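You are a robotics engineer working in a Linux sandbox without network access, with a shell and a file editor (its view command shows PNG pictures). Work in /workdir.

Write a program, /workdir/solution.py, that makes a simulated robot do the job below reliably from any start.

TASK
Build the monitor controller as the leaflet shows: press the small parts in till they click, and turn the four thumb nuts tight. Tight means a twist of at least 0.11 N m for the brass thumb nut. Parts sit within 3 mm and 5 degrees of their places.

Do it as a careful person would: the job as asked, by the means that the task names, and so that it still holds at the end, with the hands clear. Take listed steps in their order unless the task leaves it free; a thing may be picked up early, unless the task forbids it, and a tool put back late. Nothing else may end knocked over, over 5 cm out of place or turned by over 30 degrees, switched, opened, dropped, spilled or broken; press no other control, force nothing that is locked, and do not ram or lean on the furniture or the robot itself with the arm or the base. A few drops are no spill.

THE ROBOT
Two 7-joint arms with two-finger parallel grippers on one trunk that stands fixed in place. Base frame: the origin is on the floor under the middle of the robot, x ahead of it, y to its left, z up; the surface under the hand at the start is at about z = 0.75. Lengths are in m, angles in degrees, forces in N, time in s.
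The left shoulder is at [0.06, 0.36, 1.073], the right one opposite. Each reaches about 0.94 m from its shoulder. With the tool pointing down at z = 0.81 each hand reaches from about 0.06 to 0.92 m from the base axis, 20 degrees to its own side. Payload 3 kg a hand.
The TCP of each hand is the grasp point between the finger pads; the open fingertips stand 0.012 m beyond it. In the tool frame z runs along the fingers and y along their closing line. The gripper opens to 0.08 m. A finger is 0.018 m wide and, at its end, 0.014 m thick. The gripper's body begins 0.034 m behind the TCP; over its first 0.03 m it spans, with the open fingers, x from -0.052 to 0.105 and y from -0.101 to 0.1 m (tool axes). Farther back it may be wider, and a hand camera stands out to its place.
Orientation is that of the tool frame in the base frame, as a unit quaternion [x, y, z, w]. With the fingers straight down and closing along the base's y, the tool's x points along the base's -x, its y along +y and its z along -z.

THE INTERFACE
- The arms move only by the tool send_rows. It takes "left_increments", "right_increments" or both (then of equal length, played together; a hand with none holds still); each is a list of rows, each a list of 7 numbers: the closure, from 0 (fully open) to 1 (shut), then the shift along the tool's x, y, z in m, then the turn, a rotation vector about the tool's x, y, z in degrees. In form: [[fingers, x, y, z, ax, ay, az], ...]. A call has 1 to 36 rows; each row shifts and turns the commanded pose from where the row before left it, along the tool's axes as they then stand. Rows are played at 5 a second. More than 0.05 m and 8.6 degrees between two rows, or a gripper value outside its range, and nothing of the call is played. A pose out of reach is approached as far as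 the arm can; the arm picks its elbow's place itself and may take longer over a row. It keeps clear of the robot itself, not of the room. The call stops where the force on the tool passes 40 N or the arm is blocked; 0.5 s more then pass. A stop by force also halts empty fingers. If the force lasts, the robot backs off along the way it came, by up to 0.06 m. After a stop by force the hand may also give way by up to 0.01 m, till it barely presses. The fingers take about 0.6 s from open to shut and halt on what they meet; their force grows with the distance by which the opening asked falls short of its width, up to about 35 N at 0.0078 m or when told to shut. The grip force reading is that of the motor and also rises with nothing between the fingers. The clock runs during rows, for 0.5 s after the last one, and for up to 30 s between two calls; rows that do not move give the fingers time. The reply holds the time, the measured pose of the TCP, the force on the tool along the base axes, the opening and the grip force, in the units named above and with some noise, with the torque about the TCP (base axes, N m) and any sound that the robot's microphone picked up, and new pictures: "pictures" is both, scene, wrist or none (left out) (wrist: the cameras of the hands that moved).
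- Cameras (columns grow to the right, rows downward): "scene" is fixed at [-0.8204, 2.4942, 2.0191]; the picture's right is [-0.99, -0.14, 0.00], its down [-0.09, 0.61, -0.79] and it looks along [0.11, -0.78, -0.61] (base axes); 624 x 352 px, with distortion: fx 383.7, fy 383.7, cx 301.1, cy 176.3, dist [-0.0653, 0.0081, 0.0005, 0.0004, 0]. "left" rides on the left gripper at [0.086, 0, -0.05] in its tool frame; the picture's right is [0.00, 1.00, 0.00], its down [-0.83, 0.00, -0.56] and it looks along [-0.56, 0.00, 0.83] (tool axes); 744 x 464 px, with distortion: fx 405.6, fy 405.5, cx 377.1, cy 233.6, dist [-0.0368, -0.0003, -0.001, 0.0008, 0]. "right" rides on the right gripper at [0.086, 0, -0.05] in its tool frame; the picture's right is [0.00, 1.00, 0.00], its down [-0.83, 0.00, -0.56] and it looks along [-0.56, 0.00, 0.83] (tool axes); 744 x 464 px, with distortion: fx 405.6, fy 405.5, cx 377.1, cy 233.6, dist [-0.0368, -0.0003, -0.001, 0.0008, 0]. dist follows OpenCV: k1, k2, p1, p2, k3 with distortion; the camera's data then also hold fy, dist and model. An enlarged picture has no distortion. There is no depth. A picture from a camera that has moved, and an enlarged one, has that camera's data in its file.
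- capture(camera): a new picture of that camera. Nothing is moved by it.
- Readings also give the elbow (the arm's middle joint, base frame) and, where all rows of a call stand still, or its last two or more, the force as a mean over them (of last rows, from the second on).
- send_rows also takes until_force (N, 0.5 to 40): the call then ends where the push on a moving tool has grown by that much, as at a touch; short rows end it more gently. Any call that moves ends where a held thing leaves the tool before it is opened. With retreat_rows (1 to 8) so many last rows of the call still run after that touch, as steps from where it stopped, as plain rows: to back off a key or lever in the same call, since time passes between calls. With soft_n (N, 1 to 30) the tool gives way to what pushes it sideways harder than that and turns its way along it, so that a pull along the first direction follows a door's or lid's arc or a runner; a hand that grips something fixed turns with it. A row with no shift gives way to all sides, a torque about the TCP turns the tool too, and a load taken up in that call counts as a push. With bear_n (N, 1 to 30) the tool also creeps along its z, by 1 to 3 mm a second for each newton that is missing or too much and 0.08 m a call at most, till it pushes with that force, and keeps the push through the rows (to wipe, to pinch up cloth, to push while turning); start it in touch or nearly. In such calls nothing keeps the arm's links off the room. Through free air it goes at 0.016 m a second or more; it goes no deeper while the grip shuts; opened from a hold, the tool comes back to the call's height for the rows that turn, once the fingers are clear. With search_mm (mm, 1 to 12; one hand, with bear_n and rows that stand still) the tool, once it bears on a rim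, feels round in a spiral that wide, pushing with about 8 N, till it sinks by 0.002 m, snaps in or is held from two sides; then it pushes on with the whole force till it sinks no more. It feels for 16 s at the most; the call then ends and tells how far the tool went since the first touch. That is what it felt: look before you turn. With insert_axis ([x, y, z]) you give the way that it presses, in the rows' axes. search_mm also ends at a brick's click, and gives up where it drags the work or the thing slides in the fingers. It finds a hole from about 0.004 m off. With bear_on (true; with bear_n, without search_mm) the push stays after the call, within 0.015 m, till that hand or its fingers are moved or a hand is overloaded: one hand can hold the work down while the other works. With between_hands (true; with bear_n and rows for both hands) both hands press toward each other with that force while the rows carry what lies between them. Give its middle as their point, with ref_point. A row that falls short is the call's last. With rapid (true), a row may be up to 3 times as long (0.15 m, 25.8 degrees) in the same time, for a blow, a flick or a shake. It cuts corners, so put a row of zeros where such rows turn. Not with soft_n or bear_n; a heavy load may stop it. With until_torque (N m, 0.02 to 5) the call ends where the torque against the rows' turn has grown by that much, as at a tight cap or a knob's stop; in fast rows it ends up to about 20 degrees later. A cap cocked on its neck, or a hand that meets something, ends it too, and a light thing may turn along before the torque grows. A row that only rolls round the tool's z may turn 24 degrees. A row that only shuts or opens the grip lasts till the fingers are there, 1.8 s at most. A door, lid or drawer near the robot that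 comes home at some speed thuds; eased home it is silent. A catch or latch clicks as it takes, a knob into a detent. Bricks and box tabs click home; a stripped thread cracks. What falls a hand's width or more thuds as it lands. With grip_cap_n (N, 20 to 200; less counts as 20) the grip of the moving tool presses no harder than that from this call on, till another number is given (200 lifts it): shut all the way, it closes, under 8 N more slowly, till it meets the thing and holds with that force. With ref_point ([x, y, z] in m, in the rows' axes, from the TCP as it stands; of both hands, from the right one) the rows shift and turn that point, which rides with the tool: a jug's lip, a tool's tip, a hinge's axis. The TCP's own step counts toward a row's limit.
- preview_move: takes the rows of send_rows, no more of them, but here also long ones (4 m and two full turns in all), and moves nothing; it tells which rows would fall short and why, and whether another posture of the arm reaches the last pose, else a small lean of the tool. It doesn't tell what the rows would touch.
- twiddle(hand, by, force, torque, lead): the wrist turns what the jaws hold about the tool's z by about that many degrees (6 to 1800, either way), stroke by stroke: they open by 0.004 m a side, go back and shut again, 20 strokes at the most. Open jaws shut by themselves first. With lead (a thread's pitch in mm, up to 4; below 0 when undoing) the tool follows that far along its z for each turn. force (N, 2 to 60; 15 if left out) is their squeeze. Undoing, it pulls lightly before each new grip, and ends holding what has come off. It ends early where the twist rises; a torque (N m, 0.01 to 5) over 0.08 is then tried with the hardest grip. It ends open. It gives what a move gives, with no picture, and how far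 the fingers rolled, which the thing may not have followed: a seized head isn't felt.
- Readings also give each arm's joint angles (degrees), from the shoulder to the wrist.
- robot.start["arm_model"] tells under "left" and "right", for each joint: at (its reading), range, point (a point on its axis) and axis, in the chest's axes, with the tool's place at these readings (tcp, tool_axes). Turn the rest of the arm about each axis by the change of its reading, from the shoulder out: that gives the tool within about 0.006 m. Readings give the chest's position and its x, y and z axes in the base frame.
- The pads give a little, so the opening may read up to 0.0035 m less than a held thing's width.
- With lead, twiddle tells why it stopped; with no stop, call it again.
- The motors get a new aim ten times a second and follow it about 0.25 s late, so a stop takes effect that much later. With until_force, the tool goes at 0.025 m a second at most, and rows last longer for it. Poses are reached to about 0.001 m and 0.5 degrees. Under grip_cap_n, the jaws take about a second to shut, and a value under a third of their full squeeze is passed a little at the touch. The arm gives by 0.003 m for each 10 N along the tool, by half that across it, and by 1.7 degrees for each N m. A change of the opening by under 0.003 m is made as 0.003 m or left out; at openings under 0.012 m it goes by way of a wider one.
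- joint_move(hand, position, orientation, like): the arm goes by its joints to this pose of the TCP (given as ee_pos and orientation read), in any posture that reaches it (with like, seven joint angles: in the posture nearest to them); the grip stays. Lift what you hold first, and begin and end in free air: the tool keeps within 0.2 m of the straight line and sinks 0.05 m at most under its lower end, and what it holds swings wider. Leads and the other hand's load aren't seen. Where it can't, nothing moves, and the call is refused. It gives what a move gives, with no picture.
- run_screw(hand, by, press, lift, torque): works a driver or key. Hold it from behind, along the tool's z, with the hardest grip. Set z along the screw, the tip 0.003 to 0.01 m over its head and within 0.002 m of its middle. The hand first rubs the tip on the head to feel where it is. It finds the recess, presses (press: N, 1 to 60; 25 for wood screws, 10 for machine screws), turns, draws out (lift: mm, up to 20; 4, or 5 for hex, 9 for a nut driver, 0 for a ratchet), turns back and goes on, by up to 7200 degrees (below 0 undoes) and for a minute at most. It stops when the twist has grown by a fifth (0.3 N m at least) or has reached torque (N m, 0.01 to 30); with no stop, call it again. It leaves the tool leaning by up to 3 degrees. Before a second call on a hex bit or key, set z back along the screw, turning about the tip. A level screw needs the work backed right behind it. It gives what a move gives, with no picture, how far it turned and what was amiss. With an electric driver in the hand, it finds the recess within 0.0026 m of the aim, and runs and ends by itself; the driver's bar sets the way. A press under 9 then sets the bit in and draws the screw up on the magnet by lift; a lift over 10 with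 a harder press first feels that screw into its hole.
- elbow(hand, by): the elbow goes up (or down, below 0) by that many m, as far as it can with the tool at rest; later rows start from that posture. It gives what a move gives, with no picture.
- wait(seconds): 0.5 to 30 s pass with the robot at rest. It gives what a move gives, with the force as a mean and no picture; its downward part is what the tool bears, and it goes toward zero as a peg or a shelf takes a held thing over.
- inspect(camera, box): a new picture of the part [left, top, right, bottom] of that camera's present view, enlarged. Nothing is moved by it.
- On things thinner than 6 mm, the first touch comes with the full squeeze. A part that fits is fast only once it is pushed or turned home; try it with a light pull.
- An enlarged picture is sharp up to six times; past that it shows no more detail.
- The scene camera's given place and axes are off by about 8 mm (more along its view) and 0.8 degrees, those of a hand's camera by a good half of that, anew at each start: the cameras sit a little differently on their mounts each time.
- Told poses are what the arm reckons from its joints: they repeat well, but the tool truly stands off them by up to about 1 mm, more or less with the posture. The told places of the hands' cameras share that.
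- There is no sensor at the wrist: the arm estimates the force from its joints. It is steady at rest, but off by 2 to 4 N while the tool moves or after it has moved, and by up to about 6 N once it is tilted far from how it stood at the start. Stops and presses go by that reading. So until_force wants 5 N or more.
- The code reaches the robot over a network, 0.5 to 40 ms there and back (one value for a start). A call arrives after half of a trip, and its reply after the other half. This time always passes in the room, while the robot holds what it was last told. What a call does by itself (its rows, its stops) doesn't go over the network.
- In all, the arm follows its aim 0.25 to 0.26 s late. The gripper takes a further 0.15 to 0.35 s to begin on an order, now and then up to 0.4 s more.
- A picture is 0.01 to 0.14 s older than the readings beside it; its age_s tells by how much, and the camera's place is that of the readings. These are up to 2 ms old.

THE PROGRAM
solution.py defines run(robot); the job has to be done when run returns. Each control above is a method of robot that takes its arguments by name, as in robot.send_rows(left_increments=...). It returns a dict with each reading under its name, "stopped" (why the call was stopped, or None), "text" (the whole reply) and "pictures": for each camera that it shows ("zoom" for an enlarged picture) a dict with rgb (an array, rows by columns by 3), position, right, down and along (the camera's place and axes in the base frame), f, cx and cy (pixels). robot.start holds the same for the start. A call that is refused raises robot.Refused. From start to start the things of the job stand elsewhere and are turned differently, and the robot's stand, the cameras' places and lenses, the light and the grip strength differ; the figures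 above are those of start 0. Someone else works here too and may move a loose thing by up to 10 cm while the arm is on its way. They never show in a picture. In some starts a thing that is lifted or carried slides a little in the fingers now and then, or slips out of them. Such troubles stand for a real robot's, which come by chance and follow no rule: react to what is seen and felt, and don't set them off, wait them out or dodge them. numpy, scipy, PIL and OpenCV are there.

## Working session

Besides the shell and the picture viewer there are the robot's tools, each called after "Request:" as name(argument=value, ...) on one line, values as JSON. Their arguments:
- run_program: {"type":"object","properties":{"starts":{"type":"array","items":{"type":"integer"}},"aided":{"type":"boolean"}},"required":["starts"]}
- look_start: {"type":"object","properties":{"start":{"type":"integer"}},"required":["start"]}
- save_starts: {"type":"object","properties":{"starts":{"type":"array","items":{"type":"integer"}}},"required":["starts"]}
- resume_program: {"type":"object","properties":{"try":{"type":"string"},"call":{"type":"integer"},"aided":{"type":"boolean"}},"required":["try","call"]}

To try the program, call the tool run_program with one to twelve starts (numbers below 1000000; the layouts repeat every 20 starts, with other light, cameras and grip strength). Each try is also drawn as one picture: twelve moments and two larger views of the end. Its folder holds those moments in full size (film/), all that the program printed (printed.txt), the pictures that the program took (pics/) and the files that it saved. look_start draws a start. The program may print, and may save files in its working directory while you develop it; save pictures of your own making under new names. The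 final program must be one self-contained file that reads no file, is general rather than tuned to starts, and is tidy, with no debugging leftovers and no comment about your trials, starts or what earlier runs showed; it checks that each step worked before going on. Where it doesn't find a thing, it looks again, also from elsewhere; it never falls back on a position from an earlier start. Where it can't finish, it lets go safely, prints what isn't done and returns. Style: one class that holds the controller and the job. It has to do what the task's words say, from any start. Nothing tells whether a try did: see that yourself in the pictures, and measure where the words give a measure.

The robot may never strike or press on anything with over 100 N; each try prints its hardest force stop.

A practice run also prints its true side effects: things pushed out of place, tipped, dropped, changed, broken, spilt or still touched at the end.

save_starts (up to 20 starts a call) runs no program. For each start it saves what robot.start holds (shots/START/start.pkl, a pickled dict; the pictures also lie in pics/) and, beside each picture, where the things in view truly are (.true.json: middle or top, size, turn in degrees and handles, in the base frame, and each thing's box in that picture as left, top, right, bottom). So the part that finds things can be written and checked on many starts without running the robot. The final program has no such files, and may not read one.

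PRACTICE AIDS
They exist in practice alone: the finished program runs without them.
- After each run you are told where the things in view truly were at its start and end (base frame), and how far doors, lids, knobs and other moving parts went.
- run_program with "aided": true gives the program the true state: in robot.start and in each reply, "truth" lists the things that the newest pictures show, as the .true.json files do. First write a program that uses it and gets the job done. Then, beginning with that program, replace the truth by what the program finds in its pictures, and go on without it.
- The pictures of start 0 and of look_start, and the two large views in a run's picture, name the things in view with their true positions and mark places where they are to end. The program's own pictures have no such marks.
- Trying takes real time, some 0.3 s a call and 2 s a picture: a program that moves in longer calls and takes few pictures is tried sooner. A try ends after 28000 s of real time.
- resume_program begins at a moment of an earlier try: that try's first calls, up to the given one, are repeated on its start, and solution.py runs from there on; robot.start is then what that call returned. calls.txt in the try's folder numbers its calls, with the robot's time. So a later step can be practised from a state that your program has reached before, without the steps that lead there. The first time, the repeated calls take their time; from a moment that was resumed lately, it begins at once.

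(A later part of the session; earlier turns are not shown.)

```bash
cd /workdir && sed -n 900,1300p solution.py
```

```text
        for hand in self.hands:
            hand.tool = shift(*1000 * np.array(reply[hand.side + "_ee_pos"]))
            hand.tool[:3, :3] = Rotation.from_quat(reply[hand.side + "_orientation"]).as_matrix()
            hand.width = 1000 * reply[hand.side + "_width"]
            hand.elbow = 1000 * np.array(reply[hand.side + "_elbow"])
            hand.joints = reply[hand.side + "_joint angles"]
            hand.force = norm(reply[hand.side + "_contact_force"])
            if hand.load:
                hand.load.pose = hand.tool @ hand.hold
        if any(sound in str(reply.get("heard")) for sound in ("snap", "click")):
            self.clicked = True
        return reply

    def send(self, hand, poses, **options):
        """Plays poses as rows and keeps track of the commanded pose. Tells whether a touch ended them."""
        steps = [inverse(before) @ after for before, after in zip([hand.aim, *poses], poses)]
        rows = [[hand.closure, *(step[:3, 3] / 1000).tolist(), *rotation_vector(step).tolist()] for step in steps]
        stopped = self.read(self.robot.send_rows(**{hand.side + "_increments": rows}, **options))["stopped"]
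        if not stopped:
            hand.aim = poses[-1]
        elif "on the row's line" in stopped:
            start, along = hand.aim[:3, 3], unit(poses[-1][:3, 3] - hand.aim[:3, 3])
            hand.aim = placed(poses[-1], start + along * ((hand.tool[:3, 3] - start) @ along))
        else:
            hand.aim = hand.tool
        if stopped and not ("until_force" in options and "force" in stopped):
            raise RuntimeError(stopped)
        return bool(stopped)

    def move(self, hand, goal, stride=32, high=False, exact=True):
        """Moves through free air; if high, then above all parts and with the elbow kept in."""
        for _ in range(3):
            poses = [self.lifted(hand, pose) if high else pose for pose in path(hand, goal, stride)]
            for chunk in np.array_split(poses, len(poses) // (6 if high else 30) + 1):
                self.send(hand, [*chunk, chunk[-1]])
                error = inverse(hand.tool) @ hand.aim
                if high and splayed(hand.sign, hand.tool, hand.elbow):
                    self.read(self.robot.elbow(hand=hand.side, by=0.3))
                if norm(error[:3, 3]) > 2 or norm(rotation_vector(error)) > 1.2:
                    hand.aim, stride = hand.tool, min(stride, 16)
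                    break
            else:
                return
        if exact:
            raise RuntimeError(f"the {hand.side} hand doesn't get to where it should")

    def feel(self, hand, goal, force=8, stride=4):
        """Moves the measured pose to a goal, or till it touches. Tells whether it did touch."""
        goal = goal @ inverse(hand.tool) @ hand.aim
        poses = path(hand, goal, max(stride, norm(goal[:3, 3] - hand.aim[:3, 3]) / 30))
        return self.send(hand, poses + poses[-1:], until_force=force)

    def push(self, hand, force, travel, sway=0):
        """Pushes down from a touch, swaying at first, till it clicks, has gone so far or bears so hard.

        The arm gives outward under load, so it aims a little inward.
        """
        start, lowest = hand.aim, hand.tool[2, 3] - travel
        way = 0.2 * unit((shoulder(hand.sign) - hand.tool[:3, 3]) * [1, 1, 0]) - UP
        for depths in np.arange(2, 56).reshape(-1, 6) / 2:
            radii = sway * np.clip(2 - abs(depths - 6) / 2.5, 0, 1)
            poses = [shift(*depth * way) @ start @ shift(radius * np.cos(2 * depth), 0.6 * radius * np.sin(2 * depth))
                     for depth, radius in zip(depths, radii)]
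            stopped = self.send(hand, poses + poses[-1:], until_force=max(force - hand.force, 5))
            if stopped or self.clicked or hand.tool[2, 3] < lowest or hand.force > force - 3:
                break
        self.send(hand, [placed(start, hand.tool[:3, 3] + 1.2 * UP * self.clicked)] * 2)

    def lifted(self, hand, pose):
        """A pose moved, where need be, up above the studs and away from the leaflet."""
        points = apply(pose, hand_form(round(hand.width)).corners)
        if hand.load:
            points = np.vstack([points, apply(pose @ hand.hold, hand.load.form.corners)])
        rise = max(MAT + 75 - points[:, 2].min(), 0)
        if self.leaflet is None:
            return shift(z=rise) @ pose
        facing = self.leaflet[:3, 0]
        depth = ((points + rise * UP - self.leaflet[:3, 3]) @ facing).max() + 15
        return shift(-max(depth, 0) / facing[0], 0, rise) @ pose

    def travel(self, hand, goal, opening=None, alone=True):
        """Goes up, across and down; the other hand gets out of the way first."""
        if alone:
            self.park(hand.other)
        if norm((self.lifted(hand, hand.aim) - hand.aim)[:3, 3]) > 2:
            self.move(hand, self.lifted(hand, hand.aim), 20)
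        self.last_goal = hand, goal
        self.move(hand, goal, high=True, exact=False)
        if abs(hand.joints[0]) > 90:
            self.unwind(hand)
        if abs(hand.aim - self.lifted(hand, goal)).max() > 0.01:
            self.move(hand, goal, high=True)
        if opening and abs(hand.width - opening) > 1:
            self.open(hand, opening)
        if norm((hand.aim - goal)[:3, 3]) > 0.1:
            self.move(hand, goal, 12)

    def unwind(self, hand):
        """Undoes a half turn of the shoulder, at the one place where the hand hardly moves for it."""
        home = parking(hand.sign)
        self.move(hand, home, high=True, exact=False)
        self.read(self.robot.joint_move(
            hand=hand.side, position=(home[:3, 3] / 1000).tolist(),
            orientation=Rotation.from_matrix(home[:3, :3]).as_quat().tolist(), like=[0, 0, 0, 125, 0, 55, 0]))
        hand.aim = hand.tool

    def park(self, hand):
        if norm((hand.aim - parking(hand.sign))[:3, 3]) > 10:
            self.travel(hand, parking(hand.sign), alone=False)

    def open(self, hand, opening, **options):
        hand.closure = float(np.clip(1 - opening / 80, 0, 1))
        self.send(hand, [hand.aim] * 2, **options)

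    def shut(self, hand, name, grasp):
        self.open(hand, 0, grip_cap_n=HOLDS[name].squeeze)
        if not -3.6 < hand.width - grasp.width < 1.5:
            raise RuntimeError(f"the fingers shut to {hand.width:.1f} mm on the {name}")

    def release(self, hand, opening):
        self.loose.append(hand.load)
        hand.load = None
        self.open(hand, opening)

    # Looking

    def picture(self, hand, point=None, radius=0):
        """A view through a hand's camera, enlarged round a point if one is given."""
        size = np.array(hand.lens["rgb"].shape[1::-1])
        middle = half = size / 2
        if point is not None:
            x, y, z = apply(inverse(hand.tool @ hand.mount), point) * [hand.lens["f"], hand.lens["f"], 1]
            half = half * np.clip(hand.lens["f"] * radius / z / half[1], 0.17, 1)
            middle = np.clip([x / z + hand.lens["cx"], y / z + hand.lens["cy"]], half, size - half)
        box = np.r_[middle - half, middle + half].round().astype(int).tolist()
        picture = self.robot.inspect(camera=hand.side, box=box)["pictures"]["zoom"]
        if self.mat is None:
            colours = picture["rgb"][::4, ::4].reshape(-1, 3).astype(float)
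            bluish = np.vstack([colours[colours[:, 2] > 1.5 * colours[:, 0] + 5], MAT_COLOUR])
            hand.gain = MAT_COLOUR / np.maximum(np.median(bluish, axis=0), 10)
        view = make_view(picture, hand.tool, hand.mount, hand.gain, finger_form(round(hand.width)))
        view.carried = [(hand.load.form, hand.load.pose)] if hand.load else []
        return view

    def close_up(self, hand, thing):
        return self.picture(hand, apply(thing.pose, thing.form.middle), norm(thing.form.size) / 2 + 10)

    def obstacles(self, but=None):
        return self.fixtures + [(thing.form, thing.pose) for thing in self.built + self.loose if thing is not but]

    def screen(self, views, thing):
        """Notes in each view what hides some of a thing."""
        points = apply(thing.pose, thing.form.frame[::3])
        for view in views:
            others = self.obstacles(thing) + [other for other in view.carried if other[0] is not thing.form]
            view.screens = [other for other in others if hides(*other, view.eye[:3, 3], points).any()]
        return views

    def ground(self, point):
        return MAT if (abs(apply(inverse(self.mat), point)[:2]) < MAT_FORM.size[:2] / 2).all() else TABLE

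    def overlook(self, hand, x, y, z):
        """A wide view from a camera position, or from as near to it as the arm reaches."""
        tool = turn(y=12) @ DOWN
        tool = placed(tool, [x, y, z] - (tool @ hand.mount)[:3, 3])
        while posture(hand.sign, tool)[0] > 680:
            tool = shift(*10 * unit(shoulder(hand.sign) - tool[:3, 3]) * [1, 1, 0]) @ tool
        self.travel(hand, tool, opening=80)
        return self.picture(hand)

    def orient(self):
        """Finds the mat, then learns from it where the cameras sit."""
        views = []
        for x, y in ((335, 200), (480, 330), (400, 60)):
            views += [self.overlook(hand, x, hand.sign * y, MAT + 410) for hand in self.hands]
            self.mat = find_mat(views)
            if self.mat is not None:
                break
        else:
            raise RuntimeError("the mat isn't to be seen")
        self.leaflet = self.mat @ LEAFLET_ON_MAT
        views = self.survey()
        for hand, own in zip(self.hands, (views[:4], views[4:])):
            hand.mount, self.mat = calibrate(own, hand.mount, self.mat)
            for view in own:
                view.eye = view.tool @ hand.mount
        self.mat = shift(*self.mat[:2, 3], MAT) @ turn(z=heading(self.mat[:3, 0]))
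        self.leaflet = fit(views, LEAFLET_FORM, self.mat @ LEAFLET_ON_MAT, [5, 15, 0.3, 0.1, 0.5, 2], reach=16)
        self.fixtures = [(MAT_FORM, shift(z=-1.5) @ self.mat), (LEAFLET_FORM, self.leaflet),
                         *[(form, self.mat) for form in MAT_FITTINGS]]
        self.take_stock(views)

    def survey(self):
        """Four wide views by each hand, from other places each time."""
        stray = np.random.default_rng(self.surveys).uniform(-1, 1, 3) * [40, 50, 20] * (self.surveys > 0)
        self.surveys += 1
        spots = {1: [(-210, 330, 330), (-60, 330, 300), (-60, 110, 300), (-210, 110, 330)],
                 -1: [(-210, -230, 330), (-60, -230, 300), (-60, -20, 300), (-210, -20, 330)]}
        middle = self.mat[:3, 3] + stray
        return [self.overlook(hand, *(middle + spot)) for hand in self.hands for spot in spots[hand.sign]]

    def take_stock(self, views):
        """Finds the work and all loose parts in the views of a survey."""
        host = self.landmark()
        wanted = [stage.name for stage in STAGES[len(self.built) - 1:]]
        margin = 40 * min(self.failures // 2, 3)
        seen = sightings(views, {host.name, *wanted}, self.mat[:3, 3] + [BENCH_EDGE - 8, -420 - margin, -1],
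                         self.mat[:3, 3] + [192 + margin, 450 + margin, 37 + 20 * (len(self.built) > 1)])
        known = self.loose + [host] * (host.pose is not None)
        pose = best_of([(0, None, None), *self.candidates(views, host.name, seen, known, 1)])[2]
        if pose is None:
            raise RuntimeError(f"the {host.name} isn't to be seen")
        if host is self.base and host.pose is not None and pose[:3, 0] @ host.pose[:3, 0] < 0:
            pose = pose @ turn(z=180)
        self.place_work(pose @ inverse(host.seat))
        self.loose = []
        if wanted[0] in ROUND or wanted[0] == "cover" and self.covered(views):
            known += [Record(name=stage.name, pose=self.base.pose @ stage.seat)
                      for stage in STAGES[len(self.built) - 1:] if stage.name == wanted[0]]
        for names in (set(wanted) & set(LARGE), set(wanted) - set(LARGE)):
            found = [one for name in sorted(names)
                     for one in self.candidates(views, name, seen, known, wanted.count(name))]
            for score, name, pose in sorted(found, key=lambda one: -one[0]):
                missing = wanted.count(name) > sum(thing.name == name for thing in self.loose)
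                if missing and self.vacant(name, pose):
                    self.loose.append(Record(name=name, form=FORMS[name], pose=pose, score=score))

    def covered(self, views):
        """Whether the spacers are seen through the cover, whose tint takes the red out of their white."""
        colours = []
        for spacer in (thing for thing in self.built if thing.name == "spacer"):
            tops = apply(spacer.pose, [point for point in spacer.form.skin.point if point[2] > 22])
            for view in self.screen(views, spacer):
                shown = in_sight(view, spacer.form, spacer.pose, tops)
                colours += list(sample(view, project(view, tops)[:, None])[shown, 0, :2])
        return sum(red < 1.02 * green for red, green in colours) > len(colours) / 2

    def vacant(self, name, pose):
        """Whether a part could lie somewhere, for all else that is known."""
        points, stage = apply(pose, FORMS[name].skin.point), self.stage()
        rivals = self.loose + [thing for thing in self.built if thing.name == name]
        if any(norm(apply(thing.pose, thing.form.middle) - points.mean(0)) < 8 for thing in rivals):
            return False
        if name == stage.name and self.at_seat(pose, stage):
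            return True
        others = [(BASE_FOOT, self.base.pose), *[other for other in self.obstacles() if other[0] is not MAT_FORM]]
        inside = np.any([distance(*other, points) < -1 for other in others], axis=0)
        inside |= points[:, 2] < self.ground(points.mean(0)) - 8
        return inside.mean() < 0.1 and apply(inverse(self.mat), points.mean(0))[0] > BENCH_EDGE

    def candidates(self, views, name, seen, known, count):
        """Ratings and poses for a kind of part, till so many are beyond doubt.

        It is sought where it was known to be, and then where its paint was seen.
        """
        form, found, sure = FORMS[name], [], []
        is_host = name == self.landmark().name
        guesses = [thing.pose for thing in known if thing.name == name]
        points = [apply(pose, form.middle) for pose in guesses]
        on_bench = seen[name][apply(inverse(self.mat), seen[name][:, :3])[:, 0] > BENCH_EDGE + 3, :3]
        points += list(on_bench[:{"spacer": 40, "nut": 12}.get(name, 6) + 3 * self.failures])
        for point, guess in zip_longest(points, guesses):
            near = best_views(views, point)
            if len(sure) >= count or not near or any(norm(point - other) < 12 for other in sure):
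                continue
            score, pose = (0, None) if guess is None else polish(near, name, guess, [1, 1, 1, 2, 2, 2], restarts=0)
            if score > 0.3:
                score += 0.06
            elif name not in LARGE:
                score, pose = search(near, name, point, 4, self.ground(point))
            else:
                heights = [self.host(name).seat[2, 3]] if is_host else [4] if guess is None else [4, 25, 48]
                score, pose = best_of([search(near, name, np.r_[point[:2], MAT + height + 7], 45, MAT + height)
                                       for height in heights])
            middle = apply(pose, form.middle)
            score *= 0.8 ** (max(distance(MAT_FORM, self.mat, [middle])[0] - 70, 0) / 100)
            if name == "cover" and middle[2] < MAT + 22:
                paints = sweep(near, apply(pose, form.skin.point)[None, :, :2], middle[2])[0]
                score *= min(2 * paints[..., PAINTS.index("mat")].mean(), 1)
            if score < 0.3 or name == "base" and self.ground(middle) != MAT or not (is_host or self.vacant(name, pose)):
                continue
            score *= 0.8 ** sum(name == other and norm(middle - there) < 25 for other, there in self.phantoms)
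            found.append((score, name, pose))
            if score > 0.56 and all(norm(middle - other) > 10 for other in sure):
                sure.append(middle)
        return found

    def host(self, name):
        """The built part of this name, or else the base."""
        return next((thing for thing in self.built if thing.name == name), self.base)

    def landmark(self):
        """The part by which the work is found from afar: the board for as long as it lies open."""
        return self.base if self.stage().name == "nut" else self.host("board")

    def stage(self):
        return STAGES[len(self.built) - 1]

    def at_seat(self, pose, stage):
        """Whether a part is about upright and at least partly in its seat."""
        twins = inverse(self.base.pose @ stage.seat) @ pose @ np.array(TWINS[stage.name])
        highest = stage.depth - 0.6 if stage.depth < 8 else 2.5
        return any(norm(twin[:2, 3]) < 3 and -3 < twin[2, 3] < highest and twin.trace() > 3.8 for twin in twins)

    def on_work(self, thing):
        return (abs(apply(inverse(self.base.pose) @ thing.pose, thing.form.middle)) < BASE_FOOT.size / 2)[:2].all()

    def place_work(self, base_pose):
        """Notes where the work is; its base stands level on the mat."""
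        for thing in self.built:
            thing.pose = shift(*base_pose[:2, 3], MAT) @ turn(z=heading(base_pose[:3, 0])) @ thing.seat

    def plan_views(self, thing):
        """The hands and tool poses for two clear views of a thing from different sides."""
        middle, points = apply(thing.pose, thing.form.middle), apply(thing.pose, thing.form.skin.point[::8])
        blockers, options = [other for other in self.obstacles(thing) if other[0] is not FORMS["cover"]], []
        nearest = 240 if thing.name in LARGE else 190
        for hand, yaw, lean, farther in product(self.hands, range(-180, 180, 30), (-28, -15, 0, 12), (0, 80)):
            tool = turn(z=yaw) @ turn(y=lean) @ DOWN
            eye = tool @ hand.mount
            tool = self.lifted(hand, placed(tool, middle - eye[:3, 2] * (nearest + farther) - eye[:3, 3]))
            eye = tool @ hand.mount
            ray = middle - eye[:3, 3]
            cost = strain(hand.sign, tool) + self.setback(hand, tool) + between(ray, eye[:3, 2]) / 10
            if cost < 9:
                hidden = np.any([hides(*other, eye[:3, 3], points) for other in blockers], axis=0).mean()
                cost += 4 * hidden + abs(yaw) / 120 + farther / 80 + (lean < -20)
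                options.append(Record(cost=cost, hand=hand, tool=tool, ray=ray))
        options.sort(key=lambda option: option.cost)
        pairs = [(a, b) for a, b in combinations(options[:40], 2) if between(a.ray, b.ray) > 27]
        if not pairs:
            raise RuntimeError(f"the {thing.name} is out of reach")
        return min(pairs, key=lambda pair: pair[0].cost + pair[1].cost + 2 * (pair[0].hand is not pair[1].hand))

    def views_of(self, thing):
        views = []
        for option in self.plan_views(thing):
            self.travel(option.hand, option.tool, opening=80)
            views.append(self.close_up(option.hand, thing))
        return self.screen(views, thing)

    def study(self, thing):
        """Measures the pose of a loose part from close by. Tells which hand looked.

        The clear cover is easily mixed up with its shadow, so it is also tried level on what may lie under it:
        the spacers, or else the mat and the bars.
        """
        name, views = thing.name, self.views_of(thing)
        middle = apply(thing.pose, thing.form.middle)
        ground, top = self.ground(middle), apply(thing.pose, thing.form.corners)[:, 2].max()
        found = [polish(views, name, thing.pose, [3, 3, 2, 5, 5, 8], restarts=0)]
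        if name not in LARGE:
            found.append(search(views, name, np.r_[middle[:2], top - 2], 4, ground))
        for height in [] if name != "cover" else [self.stage().seat[2, 3]] if self.on_work(thing) else [0, 8]:
            level = shift(*middle[:2], ground + height) @ turn(z=heading(thing.pose[:3, 0]))
            score, pose = polish(views, name, level, [3, 3, 0.5, 0.5, 0.5, 4], restarts=4)
            found.append((score + 0.03, pose))
        score, pose = polish(views, name, best_of(found)[1], [0.8, 0.8, 0.8, *[90 / norm(thing.form.size)] * 3])
        if score < (0.3 if name == "cover" else 0.36):
            raise RuntimeError(f"the {name} isn't where it was seen")
        if name in ROUND:
            pose = pose @ turn(z=heading(pose[2, :2]) - 90)
        lowest = min(apply(pose, thing.form.frame), key=lambda point: point[2])
        afloat = lowest[2] - ground + KNURL * norm(pose[2, :2]) * (name == "nut")
        thing.pose = shift(z=-afloat) @ pose if afloat < 1.8 and self.ground(lowest) == ground else pose
        return self.last_goal[0]

    def sight_work(self, views, name, reach=4):
        """Brings the pose of the work up to date by its base or its board."""
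        host = self.host(name)
        spread = [reach, reach, 0.05, 0.03, 0.03, reach]
        good = 0.28 if self.stage().name in ("cover", "nut") else 0.45
        score, pose = polish(self.screen(views, host), host.name, host.pose, spread, restarts=0)
        if score < good:
            score, pose = polish(views, host.name, host.pose, np.multiply(spread, [3, 3, 1, 1, 1, 2]))
        if score < good * 2 / 3:
            raise RuntimeError(f"the {host.name} has moved")
        self.place_work(pose @ inverse(host.seat))

    def sight_load(self, hand, sink=0.5):
        """Measures how a part sits in the fingers, where it may have sunk by so much. Gives the view."""
        load = hand.load
        if hand.width < hand.held_width - 2.5:
            raise RuntimeError(f"the {load.name} has slipped from the fingers")
        views = self.screen([self.close_up(hand, load)], load)
        spread = [1, 0.3, sink, 0.5, 0.7, 0.5] if load.name in LARGE else [0.7, 0.3, sink, 0.7, 2, 0.7]
        score, pose = polish(views, load.name, load.pose, spread, hand.tool, restarts=4)
        if score < max(0.35, hand.fit - 0.1) or norm((pose - load.pose)[:3] @ [*load.form.middle, 1]) > 1.3:
            slid = polish(views, load.name, load.pose, [0.2, 0.3, 6 * sink, 0.5, 1, 0.5], hand.tool, restarts=8)
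            askew = polish(views, load.name, load.pose, [3, 0.5, 6 * sink, 1, 8, 1], hand.tool, restarts=24)
            score, pose = best_of([(score, pose), (slid[0] + 0.02, slid[1]), (askew[0] - 0.08, askew[1])])
        load.pose, hand.hold, hand.fit = pose, inverse(hand.tool) @ pose, score
        if score < 0.18:
            raise RuntimeError(f"the {load.name} doesn't sit well in the fingers")
        return views[0]

    # Planning

    def setback(self, hand, tool):
        """A cost for poses near those at which something went wrong."""
        return sum(1.5 for failed, there in self.setbacks if failed is hand and norm((tool - there)[:3, 3]) < 60
```

```bash
cd /workdir && sed -n 1300,1700p solution.py
```

```text
        return sum(1.5 for failed, there in self.setbacks if failed is hand and norm((tool - there)[:3, 3]) < 60
                   and norm((tool - there)[:3, :3].ravel()) < 0.5)

    def room(self, tool, grasp, obstacles):
        """The least room that the hand has on its way into a grasp."""
        least = 8
        for opening, back in ((grasp.opening, 0), (round(grasp.width), 0), (grasp.opening, 12), (grasp.opening, 28)):
            form, pose = hand_form(opening), tool @ shift(z=-back)
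            least = min(least, apply(pose, form.corners)[:, 2].min() - TABLE + 1.5)
            for other in obstacles:
                if least > 0.3 and norm(apply(other[1], other[0].middle) - tool[:3, 3]) < norm(other[0].size) / 2 + 150:
                    least = min(least, gap(form, pose, *other))
        return least

    def easiest(self, options, obstacles, onward=None):
        """The best of some (hand, grasp, tool poses) by strain, room and the cost of going on from it."""
        ranked = [(cost + grasp.cost, hand, grasp, tool) for hand, grasp, tools in options
                  for cost, tool in zip(strain(hand.sign, tools), tools) if cost < np.inf]
        best, onward_costs = Record(cost=np.inf), {}
        for cost, hand, grasp, tool in sorted(ranked, key=lambda one: one[0]):
            key = hand.side, id(grasp)
            if cost + onward_costs.get(key, 0) < best.cost:
                cost += crowding(self.room(tool, grasp, obstacles)) + self.setback(hand, tool)
                if onward and cost < best.cost and key not in onward_costs:
                    onward_costs[key] = onward(hand, grasp).cost
                if cost + onward_costs.get(key, 0) < best.cost:
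                    best = Record(cost=cost + onward_costs.get(key, 0), hand=hand, grasp=grasp, tool=tool)
        return best

    def plan_put(self, hand, grasp, stage):
        twins = np.array(TWINS["base" if stage.name == "board" else stage.name])
        twins = twins[-twins[:, 2, :3] @ grasp.pose[:3, 2] > 0.8]
        return self.easiest([(hand, grasp, self.base.pose @ shift(z=2) @ stage.seat @ twins @ grasp.pose)],
                            self.obstacles(hand.load))

    def plan_handover(self, giver, given, stage):
        """The pose of a part at which the other hand takes it from above, and that hand's grasp."""
        taker, spot, best = giver.other, self.free_spots()[0] + 130 * UP, Record(cost=np.inf)
        meetings = np.array([shift(*spot) @ turn(y=inward) @ turn(x=-taker.sign * lean) @ turn(z=spin)
                             for inward, lean, spin in product((0, 15, 30), (30, 45, 60, 75, 90), range(0, 360, 15))])
        for grasp in top_grasps(stage.name):
            onward = self.plan_put(taker, grasp, stage).cost
            for twin in TWINS[stage.name] if onward < best.cost else []:
                costs = strain(giver.sign, meetings @ given.pose) + strain(taker.sign, meetings @ twin @ grasp.pose)
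                if onward + costs.min() < best.cost:
                    room = gap(hand_form(round(given.width)), given.pose, hand_form(grasp.opening), twin @ grasp.pose)
                    cost = onward + costs.min() + crowding(room + 0.5)
                    if cost < best.cost:
                        best = Record(cost=cost, meeting=meetings[costs.argmin()], twin=twin, grasp=grasp)
        return best

    def plan_pick(self, thing, grasps, onward=None):
        poses = thing.pose @ np.array(TWINS[thing.name])
        return self.easiest([(hand, grasp, poses @ grasp.approach) for hand in self.hands for grasp in grasps],
                            self.obstacles(thing), onward)

    def plan_fetch(self, thing, stage):
        """A pick from which a part gets to its seat: straight, or else by way of the other hand."""
        plan = self.plan_pick(thing, top_grasps(thing.name), partial(self.plan_put, stage=stage))
        plan.straight = True
        if plan.cost == np.inf:
            plan = self.plan_pick(thing, low_grasps(thing.name), partial(self.plan_handover, stage=stage))
            plan.straight = False
        return plan

    def free_spots(self):
        """Points on the mat with room round them, the handiest first; all well back from the edge of the bench."""
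        spots = apply(self.mat, [(x, y, 0) for x in range(-60, 61, 15) for y in range(-270, 271, 15)])
        taken = np.vstack([apply(pose, form.frame[::4]) for form, pose in self.obstacles() if form is not MAT_FORM])
        room = KDTree(taken[:, :2]).query(spots[:, :2])[0]
        room[distance(self.base.form, self.base.pose, spots + 7.5 * UP) < 5] = 0
        return spots[np.argsort(norm(spots[:, :2] - [520, 0]) / 100 - np.minimum(room, 60) / 12)]

    def plan_set_down(self, hand, stage):
        """A tool pose that lays the held part level on a free spot, best one from which it can be fetched."""
        load, grasp = hand.load, Record(**{**vars(hand.grasp), "pose": inverse(hand.hold)})
        (poses, tools, costs), plans = layings(load.name, grasp), []
        for spot in self.free_spots()[:90:3]:
            there = shift(*spot + 0.5 * UP)
            for k in np.argsort(costs + strain(hand.sign, there @ tools))[:14]:
                laid = Record(name=load.name, form=load.form, pose=there @ poses[k])
                plan = self.easiest([(hand, grasp, there @ tools[[k]])], self.obstacles())
                plan.cost += costs[k] - grasp.cost
                if plan.cost < np.inf and all(gap(laid.form, laid.pose, *other) > 4 for other in self.obstacles()[1:]):
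                    plan.cost += min(self.plan_fetch(laid, stage).cost, 30)
                    plans.append(plan)
            if plans and min(plan.cost for plan in plans) < 9 + len(plans) / 2:
                break
        if plans:
            return min(plans, key=lambda plan: plan.cost).tool
        tool = shift(*(self.free_spots()[0] - apply(load.pose, load.form.middle))) @ hand.tool
        corners = np.vstack([apply(hand.hold, load.form.corners), hand_form(round(hand.width)).corners])
        return shift(z=MAT + 0.5 - apply(tool, corners)[:, 2].min()) @ tool

    # Handling

    def take(self, thing, plan):
        """Shuts a hand on a thing, after a last look at it."""
        hand, grasp, way = plan.hand, plan.grasp, inverse(thing.pose) @ plan.tool
        self.travel(hand, plan.tool @ shift(z=-28), grasp.opening)
        views = self.screen([self.close_up(hand, thing)], thing)
        score, thing.pose = polish(views, thing.name, thing.pose, [1, 1, 0.3, 0.5, 0.5, 1], restarts=0)
        if score < 0.22:
            raise RuntimeError(f"the {thing.name} has moved")
        goal = thing.pose @ way
        self.feel(hand, goal @ shift(z=-9), stride=6)
        self.feel(hand, goal, stride=3)
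        miss = apply(inverse(goal), hand.tool[:3, 3])
        if norm(miss) > 2.5:
            raise RuntimeError(f"the fingers meet something on their way to the {thing.name}")
        self.shut(hand, thing.name, grasp)
        self.phantoms = [(name, there) for name, there in self.phantoms if norm(there - hand.tool[:3, 3]) > 45]
        return shift(-miss[0], 0, -miss[2]) @ inverse(grasp.pose)

    def carry(self, hand, thing, hold, grasp):
        hand.load, hand.hold, hand.grasp, hand.held_width, hand.fit = thing, hold, grasp, hand.width, 0
        self.loose = [other for other in self.loose if other is not thing]

    def pick(self, thing, plan):
        hand = plan.hand
        self.carry(hand, thing, self.take(thing, plan), plan.grasp)
        self.move(hand, shift(z=25) @ hand.aim, 8)
        self.sight_load(hand)
        return hand

    def set_down(self, hand, stage):
        goal = self.plan_set_down(hand, stage)
        self.travel(hand, shift(z=22) @ goal)
        self.feel(hand, shift(z=-2) @ goal, force=6, stride=3)
        self.release(hand, hand.grasp.opening + 2)
        self.move(hand, hand.aim @ shift(z=-28), 10)

    def hand_over(self, giver, stage):
        taker, load = giver.other, giver.load
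        plan = self.plan_handover(giver, Record(pose=inverse(giver.hold), width=giver.width), stage)
        if plan.cost == np.inf:
            raise RuntimeError(f"the other hand can't get at the {load.name}")
        self.travel(giver, plan.meeting @ inverse(giver.hold))
        self.sight_load(giver)
        way = plan.twin @ plan.grasp.pose
        self.travel(taker, load.pose @ way @ shift(z=-110), plan.grasp.opening, alone=False)
        views = []
        for offset in (shift(50, 0, -70), shift(z=-18)):
            self.move(taker, load.pose @ way @ offset, 16)
            views.append(self.close_up(taker, load))
            views[-1].screens = [(hand_form(round(giver.width)), giver.tool)]
        near, far = (polish(views, load.name, load.pose, [spread] * 6, restarts=8) for spread in (1.5, 4))
        score, pose = far if far[0] > near[0] + 0.05 else near
        if score < 0.2:
            raise RuntimeError(f"the {load.name} isn't seen in the other hand")
        goal = pose @ way
        self.feel(taker, goal @ shift(z=-8))
        self.feel(taker, goal, stride=2.5)
        miss = apply(inverse(goal), taker.tool[:3, 3])
        if norm(miss) > 2:
            raise RuntimeError(f"the fingers meet something on their way to the {load.name}")
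        self.shut(taker, load.name, plan.grasp)
        self.carry(taker, load, shift(-miss[0], 0, -miss[2]) @ inverse(plan.grasp.pose), plan.grasp)
        giver.load = None
        self.withdraw(giver)
        return taker

    def withdraw(self, hand):
        """Opens an empty hand and backs it away, also from the other hand."""
        self.open(hand, max(hand.width + 10, 14))
        self.move(hand, hand.aim @ shift(8, 0, -15), 6, exact=False)
        self.move(hand, hand.aim @ shift(25, 0, -80), 25, exact=False)

    def fetch(self, thing, stage):
        """Gets a part into a hand that can put it in. It is moved to a better place first if need be."""
        for _ in range(5):
            plan = self.plan_fetch(thing, stage)
            if plan.cost < np.inf:
                hand = self.pick(thing, plan)
                return hand if plan.straight else self.hand_over(hand, stage)
            plan = self.plan_pick(thing, any_grasps(thing.name))
            if plan.cost == np.inf:
                plan = self.plan_pick(thing, rough_grasps(thing))
            if plan.cost == np.inf:
                break
            self.set_down(self.pick(thing, plan), stage)
            self.study(thing)
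        raise RuntimeError(f"there is no way to grasp the {thing.name}")

    def height(self, thing, stage):
        """How far a part is above its seat."""
        return (apply(thing.pose, thing.form.middle) - apply(self.base.pose @ stage.seat, thing.form.middle))[2]

    def insert(self, hand, stage):
        """Lowers the held part into its seat by sight and touch, and lets it go.

        If it lands on the rim instead, that touch gives the depth which a single picture lacks.
        A nut isn't lifted again, for its thread may have caught.
        """
        load, host = hand.load, "board" if stage.clicks else "base"
        plan = self.plan_put(hand, Record(**{**vars(hand.grasp), "pose": inverse(hand.hold)}), stage)
        if plan.cost == np.inf:
            raise RuntimeError(f"the {load.name} can't be put in as it is held")
        seat = shift(z=-2) @ inverse(self.base.pose) @ plan.tool @ hand.hold
        if stage.name == "board":
            self.base.pose, seat = self.base.pose @ seat @ inverse(stage.seat), stage.seat

        def above(height, x=0, y=0):
            return self.base.pose @ shift(z=height) @ seat @ inverse(hand.hold) @ shift(x, y)

        aside = 95 if load.name == "cover" else 65
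        sides = [self.lifted(hand, above(stage.depth + 35, 0, y)) for y in (-aside, aside)]
        self.travel(hand, min(sides, key=lambda pose: strain(hand.sign, pose)))
        self.sight_load(hand)
        views = [self.picture(hand)]
        self.sight_work(views, host)
        self.travel(hand, above(stage.depth + 10))
        self.sight_work([*views, self.sight_load(hand), self.picture(hand)], host, reach=1)
        self.clicked = False
        for x, y in TRIES:
            self.feel(hand, above(stage.depth + 3, x, y))
            self.feel(hand, above(-2, x, y), force=7, stride=2.5)
            touched = height = self.height(load, stage)
            if stage.name == "nut":
                if touched > stage.depth - 0.8:
                    self.push(hand, 12, 1.5, sway=2.5)
                return self.release(hand, hand.grasp.opening)
            if stage.name == "spacer" and abs(touched - load.form.size[2]) < 2:
                raise RuntimeError("there is a spacer on this stud already")
            for force, sway in ((32, 0), (35, 3.5), (38, 5)):
                if stage.clicks and not self.clicked:
                    self.push(hand, force, 3.5, sway)
                elif not stage.clicks and 2 < height < stage.depth - 2.5:
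                    self.push(hand, 12, height, sway)
                height = self.height(load, stage)
                if height < 2 or stage.clicks and height < touched - 2.5:
                    break
            if self.clicked or height < max(touched - 1.5, stage.depth - 2.5):
                return self.release(hand, hand.grasp.opening)
            hand.hold = inverse(hand.tool) @ shift(z=stage.depth - height) @ load.pose
            self.move(hand, shift(z=8) @ hand.aim, 4)
            self.sight_work([self.sight_load(hand, sink=0.05), self.picture(hand)], host, reach=1)
        raise RuntimeError(f"the {load.name} doesn't go in")

    def press(self, thing, stage):
        """Presses a part home with shut fingertips, till it clicks."""
        tips = Record(width=0, opening=0, cost=0)
        top = self.base.pose @ stage.seat @ shift(z=2 * thing.form.middle[2] + 1.5 + TIP)
        plan = self.easiest([(hand, tips, top @ np.array(ANY_WAY[::6]) @ DOWN) for hand in self.hands],
                            self.obstacles(thing))
        if plan.cost == np.inf:
            raise RuntimeError(f"no hand can press the {thing.name}")
        hand = plan.hand
        self.travel(hand, plan.tool @ shift(z=-14), opening=0.1)
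        for force, sway in ((33, 0), (38, 3)):
            if not self.clicked:
                self.feel(hand, plan.tool @ shift(z=4), force=6, stride=2.5)
                self.push(hand, force, 12, sway)
                self.move(hand, plan.tool @ shift(z=-14), 8)
        return hand

    def tighten(self, hand, nut, stage):
        """Runs a nut down its stud till the twist is well over what is asked for.

        The hand starts square to the work, with room for half a turn of the wrist. It drifts as it
        twiddles and takes the work along, so it returns to its place between the turns.
        """
        height, grasp = self.height(nut, stage), top_grasps("nut")[0]
        start = placed(self.base.pose, nut.pose[:3, 3]) @ grasp.pose
        start = start @ turn(z=roll(hand.sign, start)[0] - 80)
        self.open(hand, grasp.opening + 2)
        for turns in range(0, 18, 2):
            self.move(hand, shift(z=-min(turns * PITCH, height)) @ start, 3)
            reply = self.read(self.robot.twiddle(hand=hand.side, by=720, force=35, torque=TWIST, lead=PITCH))
            hand.aim, hand.closure = hand.tool, 1 - hand.width / 80
            if "nothing" in str(reply["stopped"]):
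                raise RuntimeError("the nut has come off its stud")
            stalled = re.search(r"about ([\d.]+) N m", str(reply["stopped"]))
            if "torque asked for" in str(reply["stopped"]) or stalled and float(stalled[1]) > 0.75 * TWIST:
                self.place_work(shift(*(hand.tool - start)[:2, 3]) @ self.base.pose)
                return
        raise RuntimeError("the nut doesn't get tight")

    def confirm(self, hand, thing, stage):
        """Checks that a part has clicked or is seen in its seat; from then on it belongs to the work."""
        if not (stage.clicks and self.clicked):
            self.travel(hand, self.lifted(hand, hand.aim), opening=50)
            self.sight_work([self.picture(hand)], "board" if stage.clicks else "base")
            thing.pose = self.base.pose @ stage.seat
            views = self.screen([self.close_up(hand, thing)], thing)
            play, limit = (1.5, 3.5) if thing.name == "cover" else (0.3, 0.6 if stage.clicks else 2.5)
            score, pose = polish(views, thing.name, thing.pose, [play, play, 3, 1, 1, 1], restarts=6)
            absent = score < 0.3 or thing.name == "cover" and not self.covered(views)
            if absent or mismatch(thing.name, pose[None], thing.pose) > limit:
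                raise RuntimeError(f"the {thing.name} isn't home")
        self.loose = [other for other in self.loose if other is not thing]
        thing.seat, thing.pose = stage.seat, self.base.pose @ stage.seat
        self.built.append(thing)
        self.clicked = False

    # The job

    def clear_base(self):
        """Slides the base a little if it rests on a pin, or if a stud is out of reach or too near the leaflet."""
        self.sight_work(self.views_of(self.base), "base")
        fittings = apply(self.mat, np.vstack([form.frame for form in MAT_FITTINGS]))

        def trouble(slide):
            pose = shift(*slide) @ self.base.pose
            tools = pose @ np.array([shift(*stud, 65) for stud in STUDS]) @ DOWN
            reach = np.min([posture(hand.sign, tools)[0] for hand in self.hands], axis=0).max()
            depth = ((tools[:, :3, 3] + 34 * UP - self.leaflet[:3, 3]) @ self.leaflet[:3, 0]).max() + 95
            propped = distance(BASE_FOOT, pose, fittings).min() < (5 if norm(slide) else 0.5)
            return max(reach - 680, depth + 15, 0) + 15 * propped + norm(slide) / 20

        slides = product(range(0, 360, 15), (0, 15, 25, 36))
        slide = min((apply(turn(z=angle), [length, 0, 0]) for angle, length in slides), key=trouble)
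        if norm(slide):
            plan = self.plan_pick(self.base, top_grasps("base"))
            if plan.cost == np.inf:
                return
            self.take(self.base, plan)
            self.feel(plan.hand, shift(*slide) @ plan.hand.tool, force=20)
            self.place_work(shift(*slide) @ self.base.pose)
            self.open(plan.hand, plan.grasp.opening + 4)
            self.move(plan.hand, shift(z=35) @ plan.hand.aim, 12)
            self.take_stock(self.survey())

    def install(self, stage):
        """Brings a part into its seat, unless it is there already, and makes it fast."""
        if stage.name == "board":
            self.clear_base()
        things = [thing for thing in self.loose if thing.name == stage.name]
        if not things:
            raise RuntimeError(f"no {stage.name} is to be seen")
        thing = max(things, key=lambda one: one.score + self.at_seat(one.pose, stage) + 0.15 * self.on_work(one))
        self.phantoms.append((thing.name, apply(thing.pose, thing.form.middle)))
        hand = self.study(thing)
        self.clicked &= self.at_seat(thing.pose, stage) and self.height(thing, stage) < 1.8
        if not self.at_seat(thing.pose, stage):
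            hand = self.fetch(thing, stage)
            self.insert(hand, stage)
        elif stage.name == "nut":
            plan = self.plan_pick(thing, top_grasps("nut"))
            if plan.cost == np.inf:
                raise RuntimeError("no hand can turn the nut")
            self.take(thing, plan)
            hand = plan.hand
        if stage.name == "nut":
            self.tighten(hand, thing, stage)
        self.move(hand, shift(z=30) @ hand.aim, 8)
        if stage.clicks and not self.clicked:
            hand = self.press(thing, stage)
        self.confirm(hand, thing, stage)

    def free_hands(self, stage):
        """Gets the hands clear; what they hold is laid on the mat."""
        for hand in self.hands:
            if hand.load and hand.width < hand.held_width - 2.5:
                self.release(hand, hand.grasp.opening)
            if not hand.load:
                if hand.tool[2, 3] < MAT + 200:
                    self.withdraw(hand)
                self.park(hand)
        for hand in self.hands:
            if hand.load:
                self.set_down(hand, stage)
                self.park(hand)

    def recover(self, stage):
        """Starts afresh after a mishap."""
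        self.setbacks.append(self.last_goal)
        self.free_hands(stage)
        if self.fixtures:
            self.take_stock(self.survey())

    def build(self):
        mishaps = RuntimeError, ValueError, self.robot.Refused
        while len(self.built) <= len(STAGES) and self.failures < 12:
            stage = self.stage()
            try:
                if self.failures:
                    self.recover(stage)
                if not self.fixtures:
                    self.orient()
                self.install(stage)
                self.failures = 0
            except mishaps as mishap:
                print(f"Trouble with the {stage.name}: {mishap}")
                self.failures += 1
        for _ in range(3):
            try:
                self.free_hands(stage)
                break
            except mishaps as mishap:
                print(f"Trouble in getting the hands clear: {mishap}")
        undone = [stage.name for stage in STAGES[len(self.built) - 1:]]
        print("Not built in: " + ", ".join(undone) if undone else "The controller is built.")


def run(robot):
    Builder(robot).build()
```

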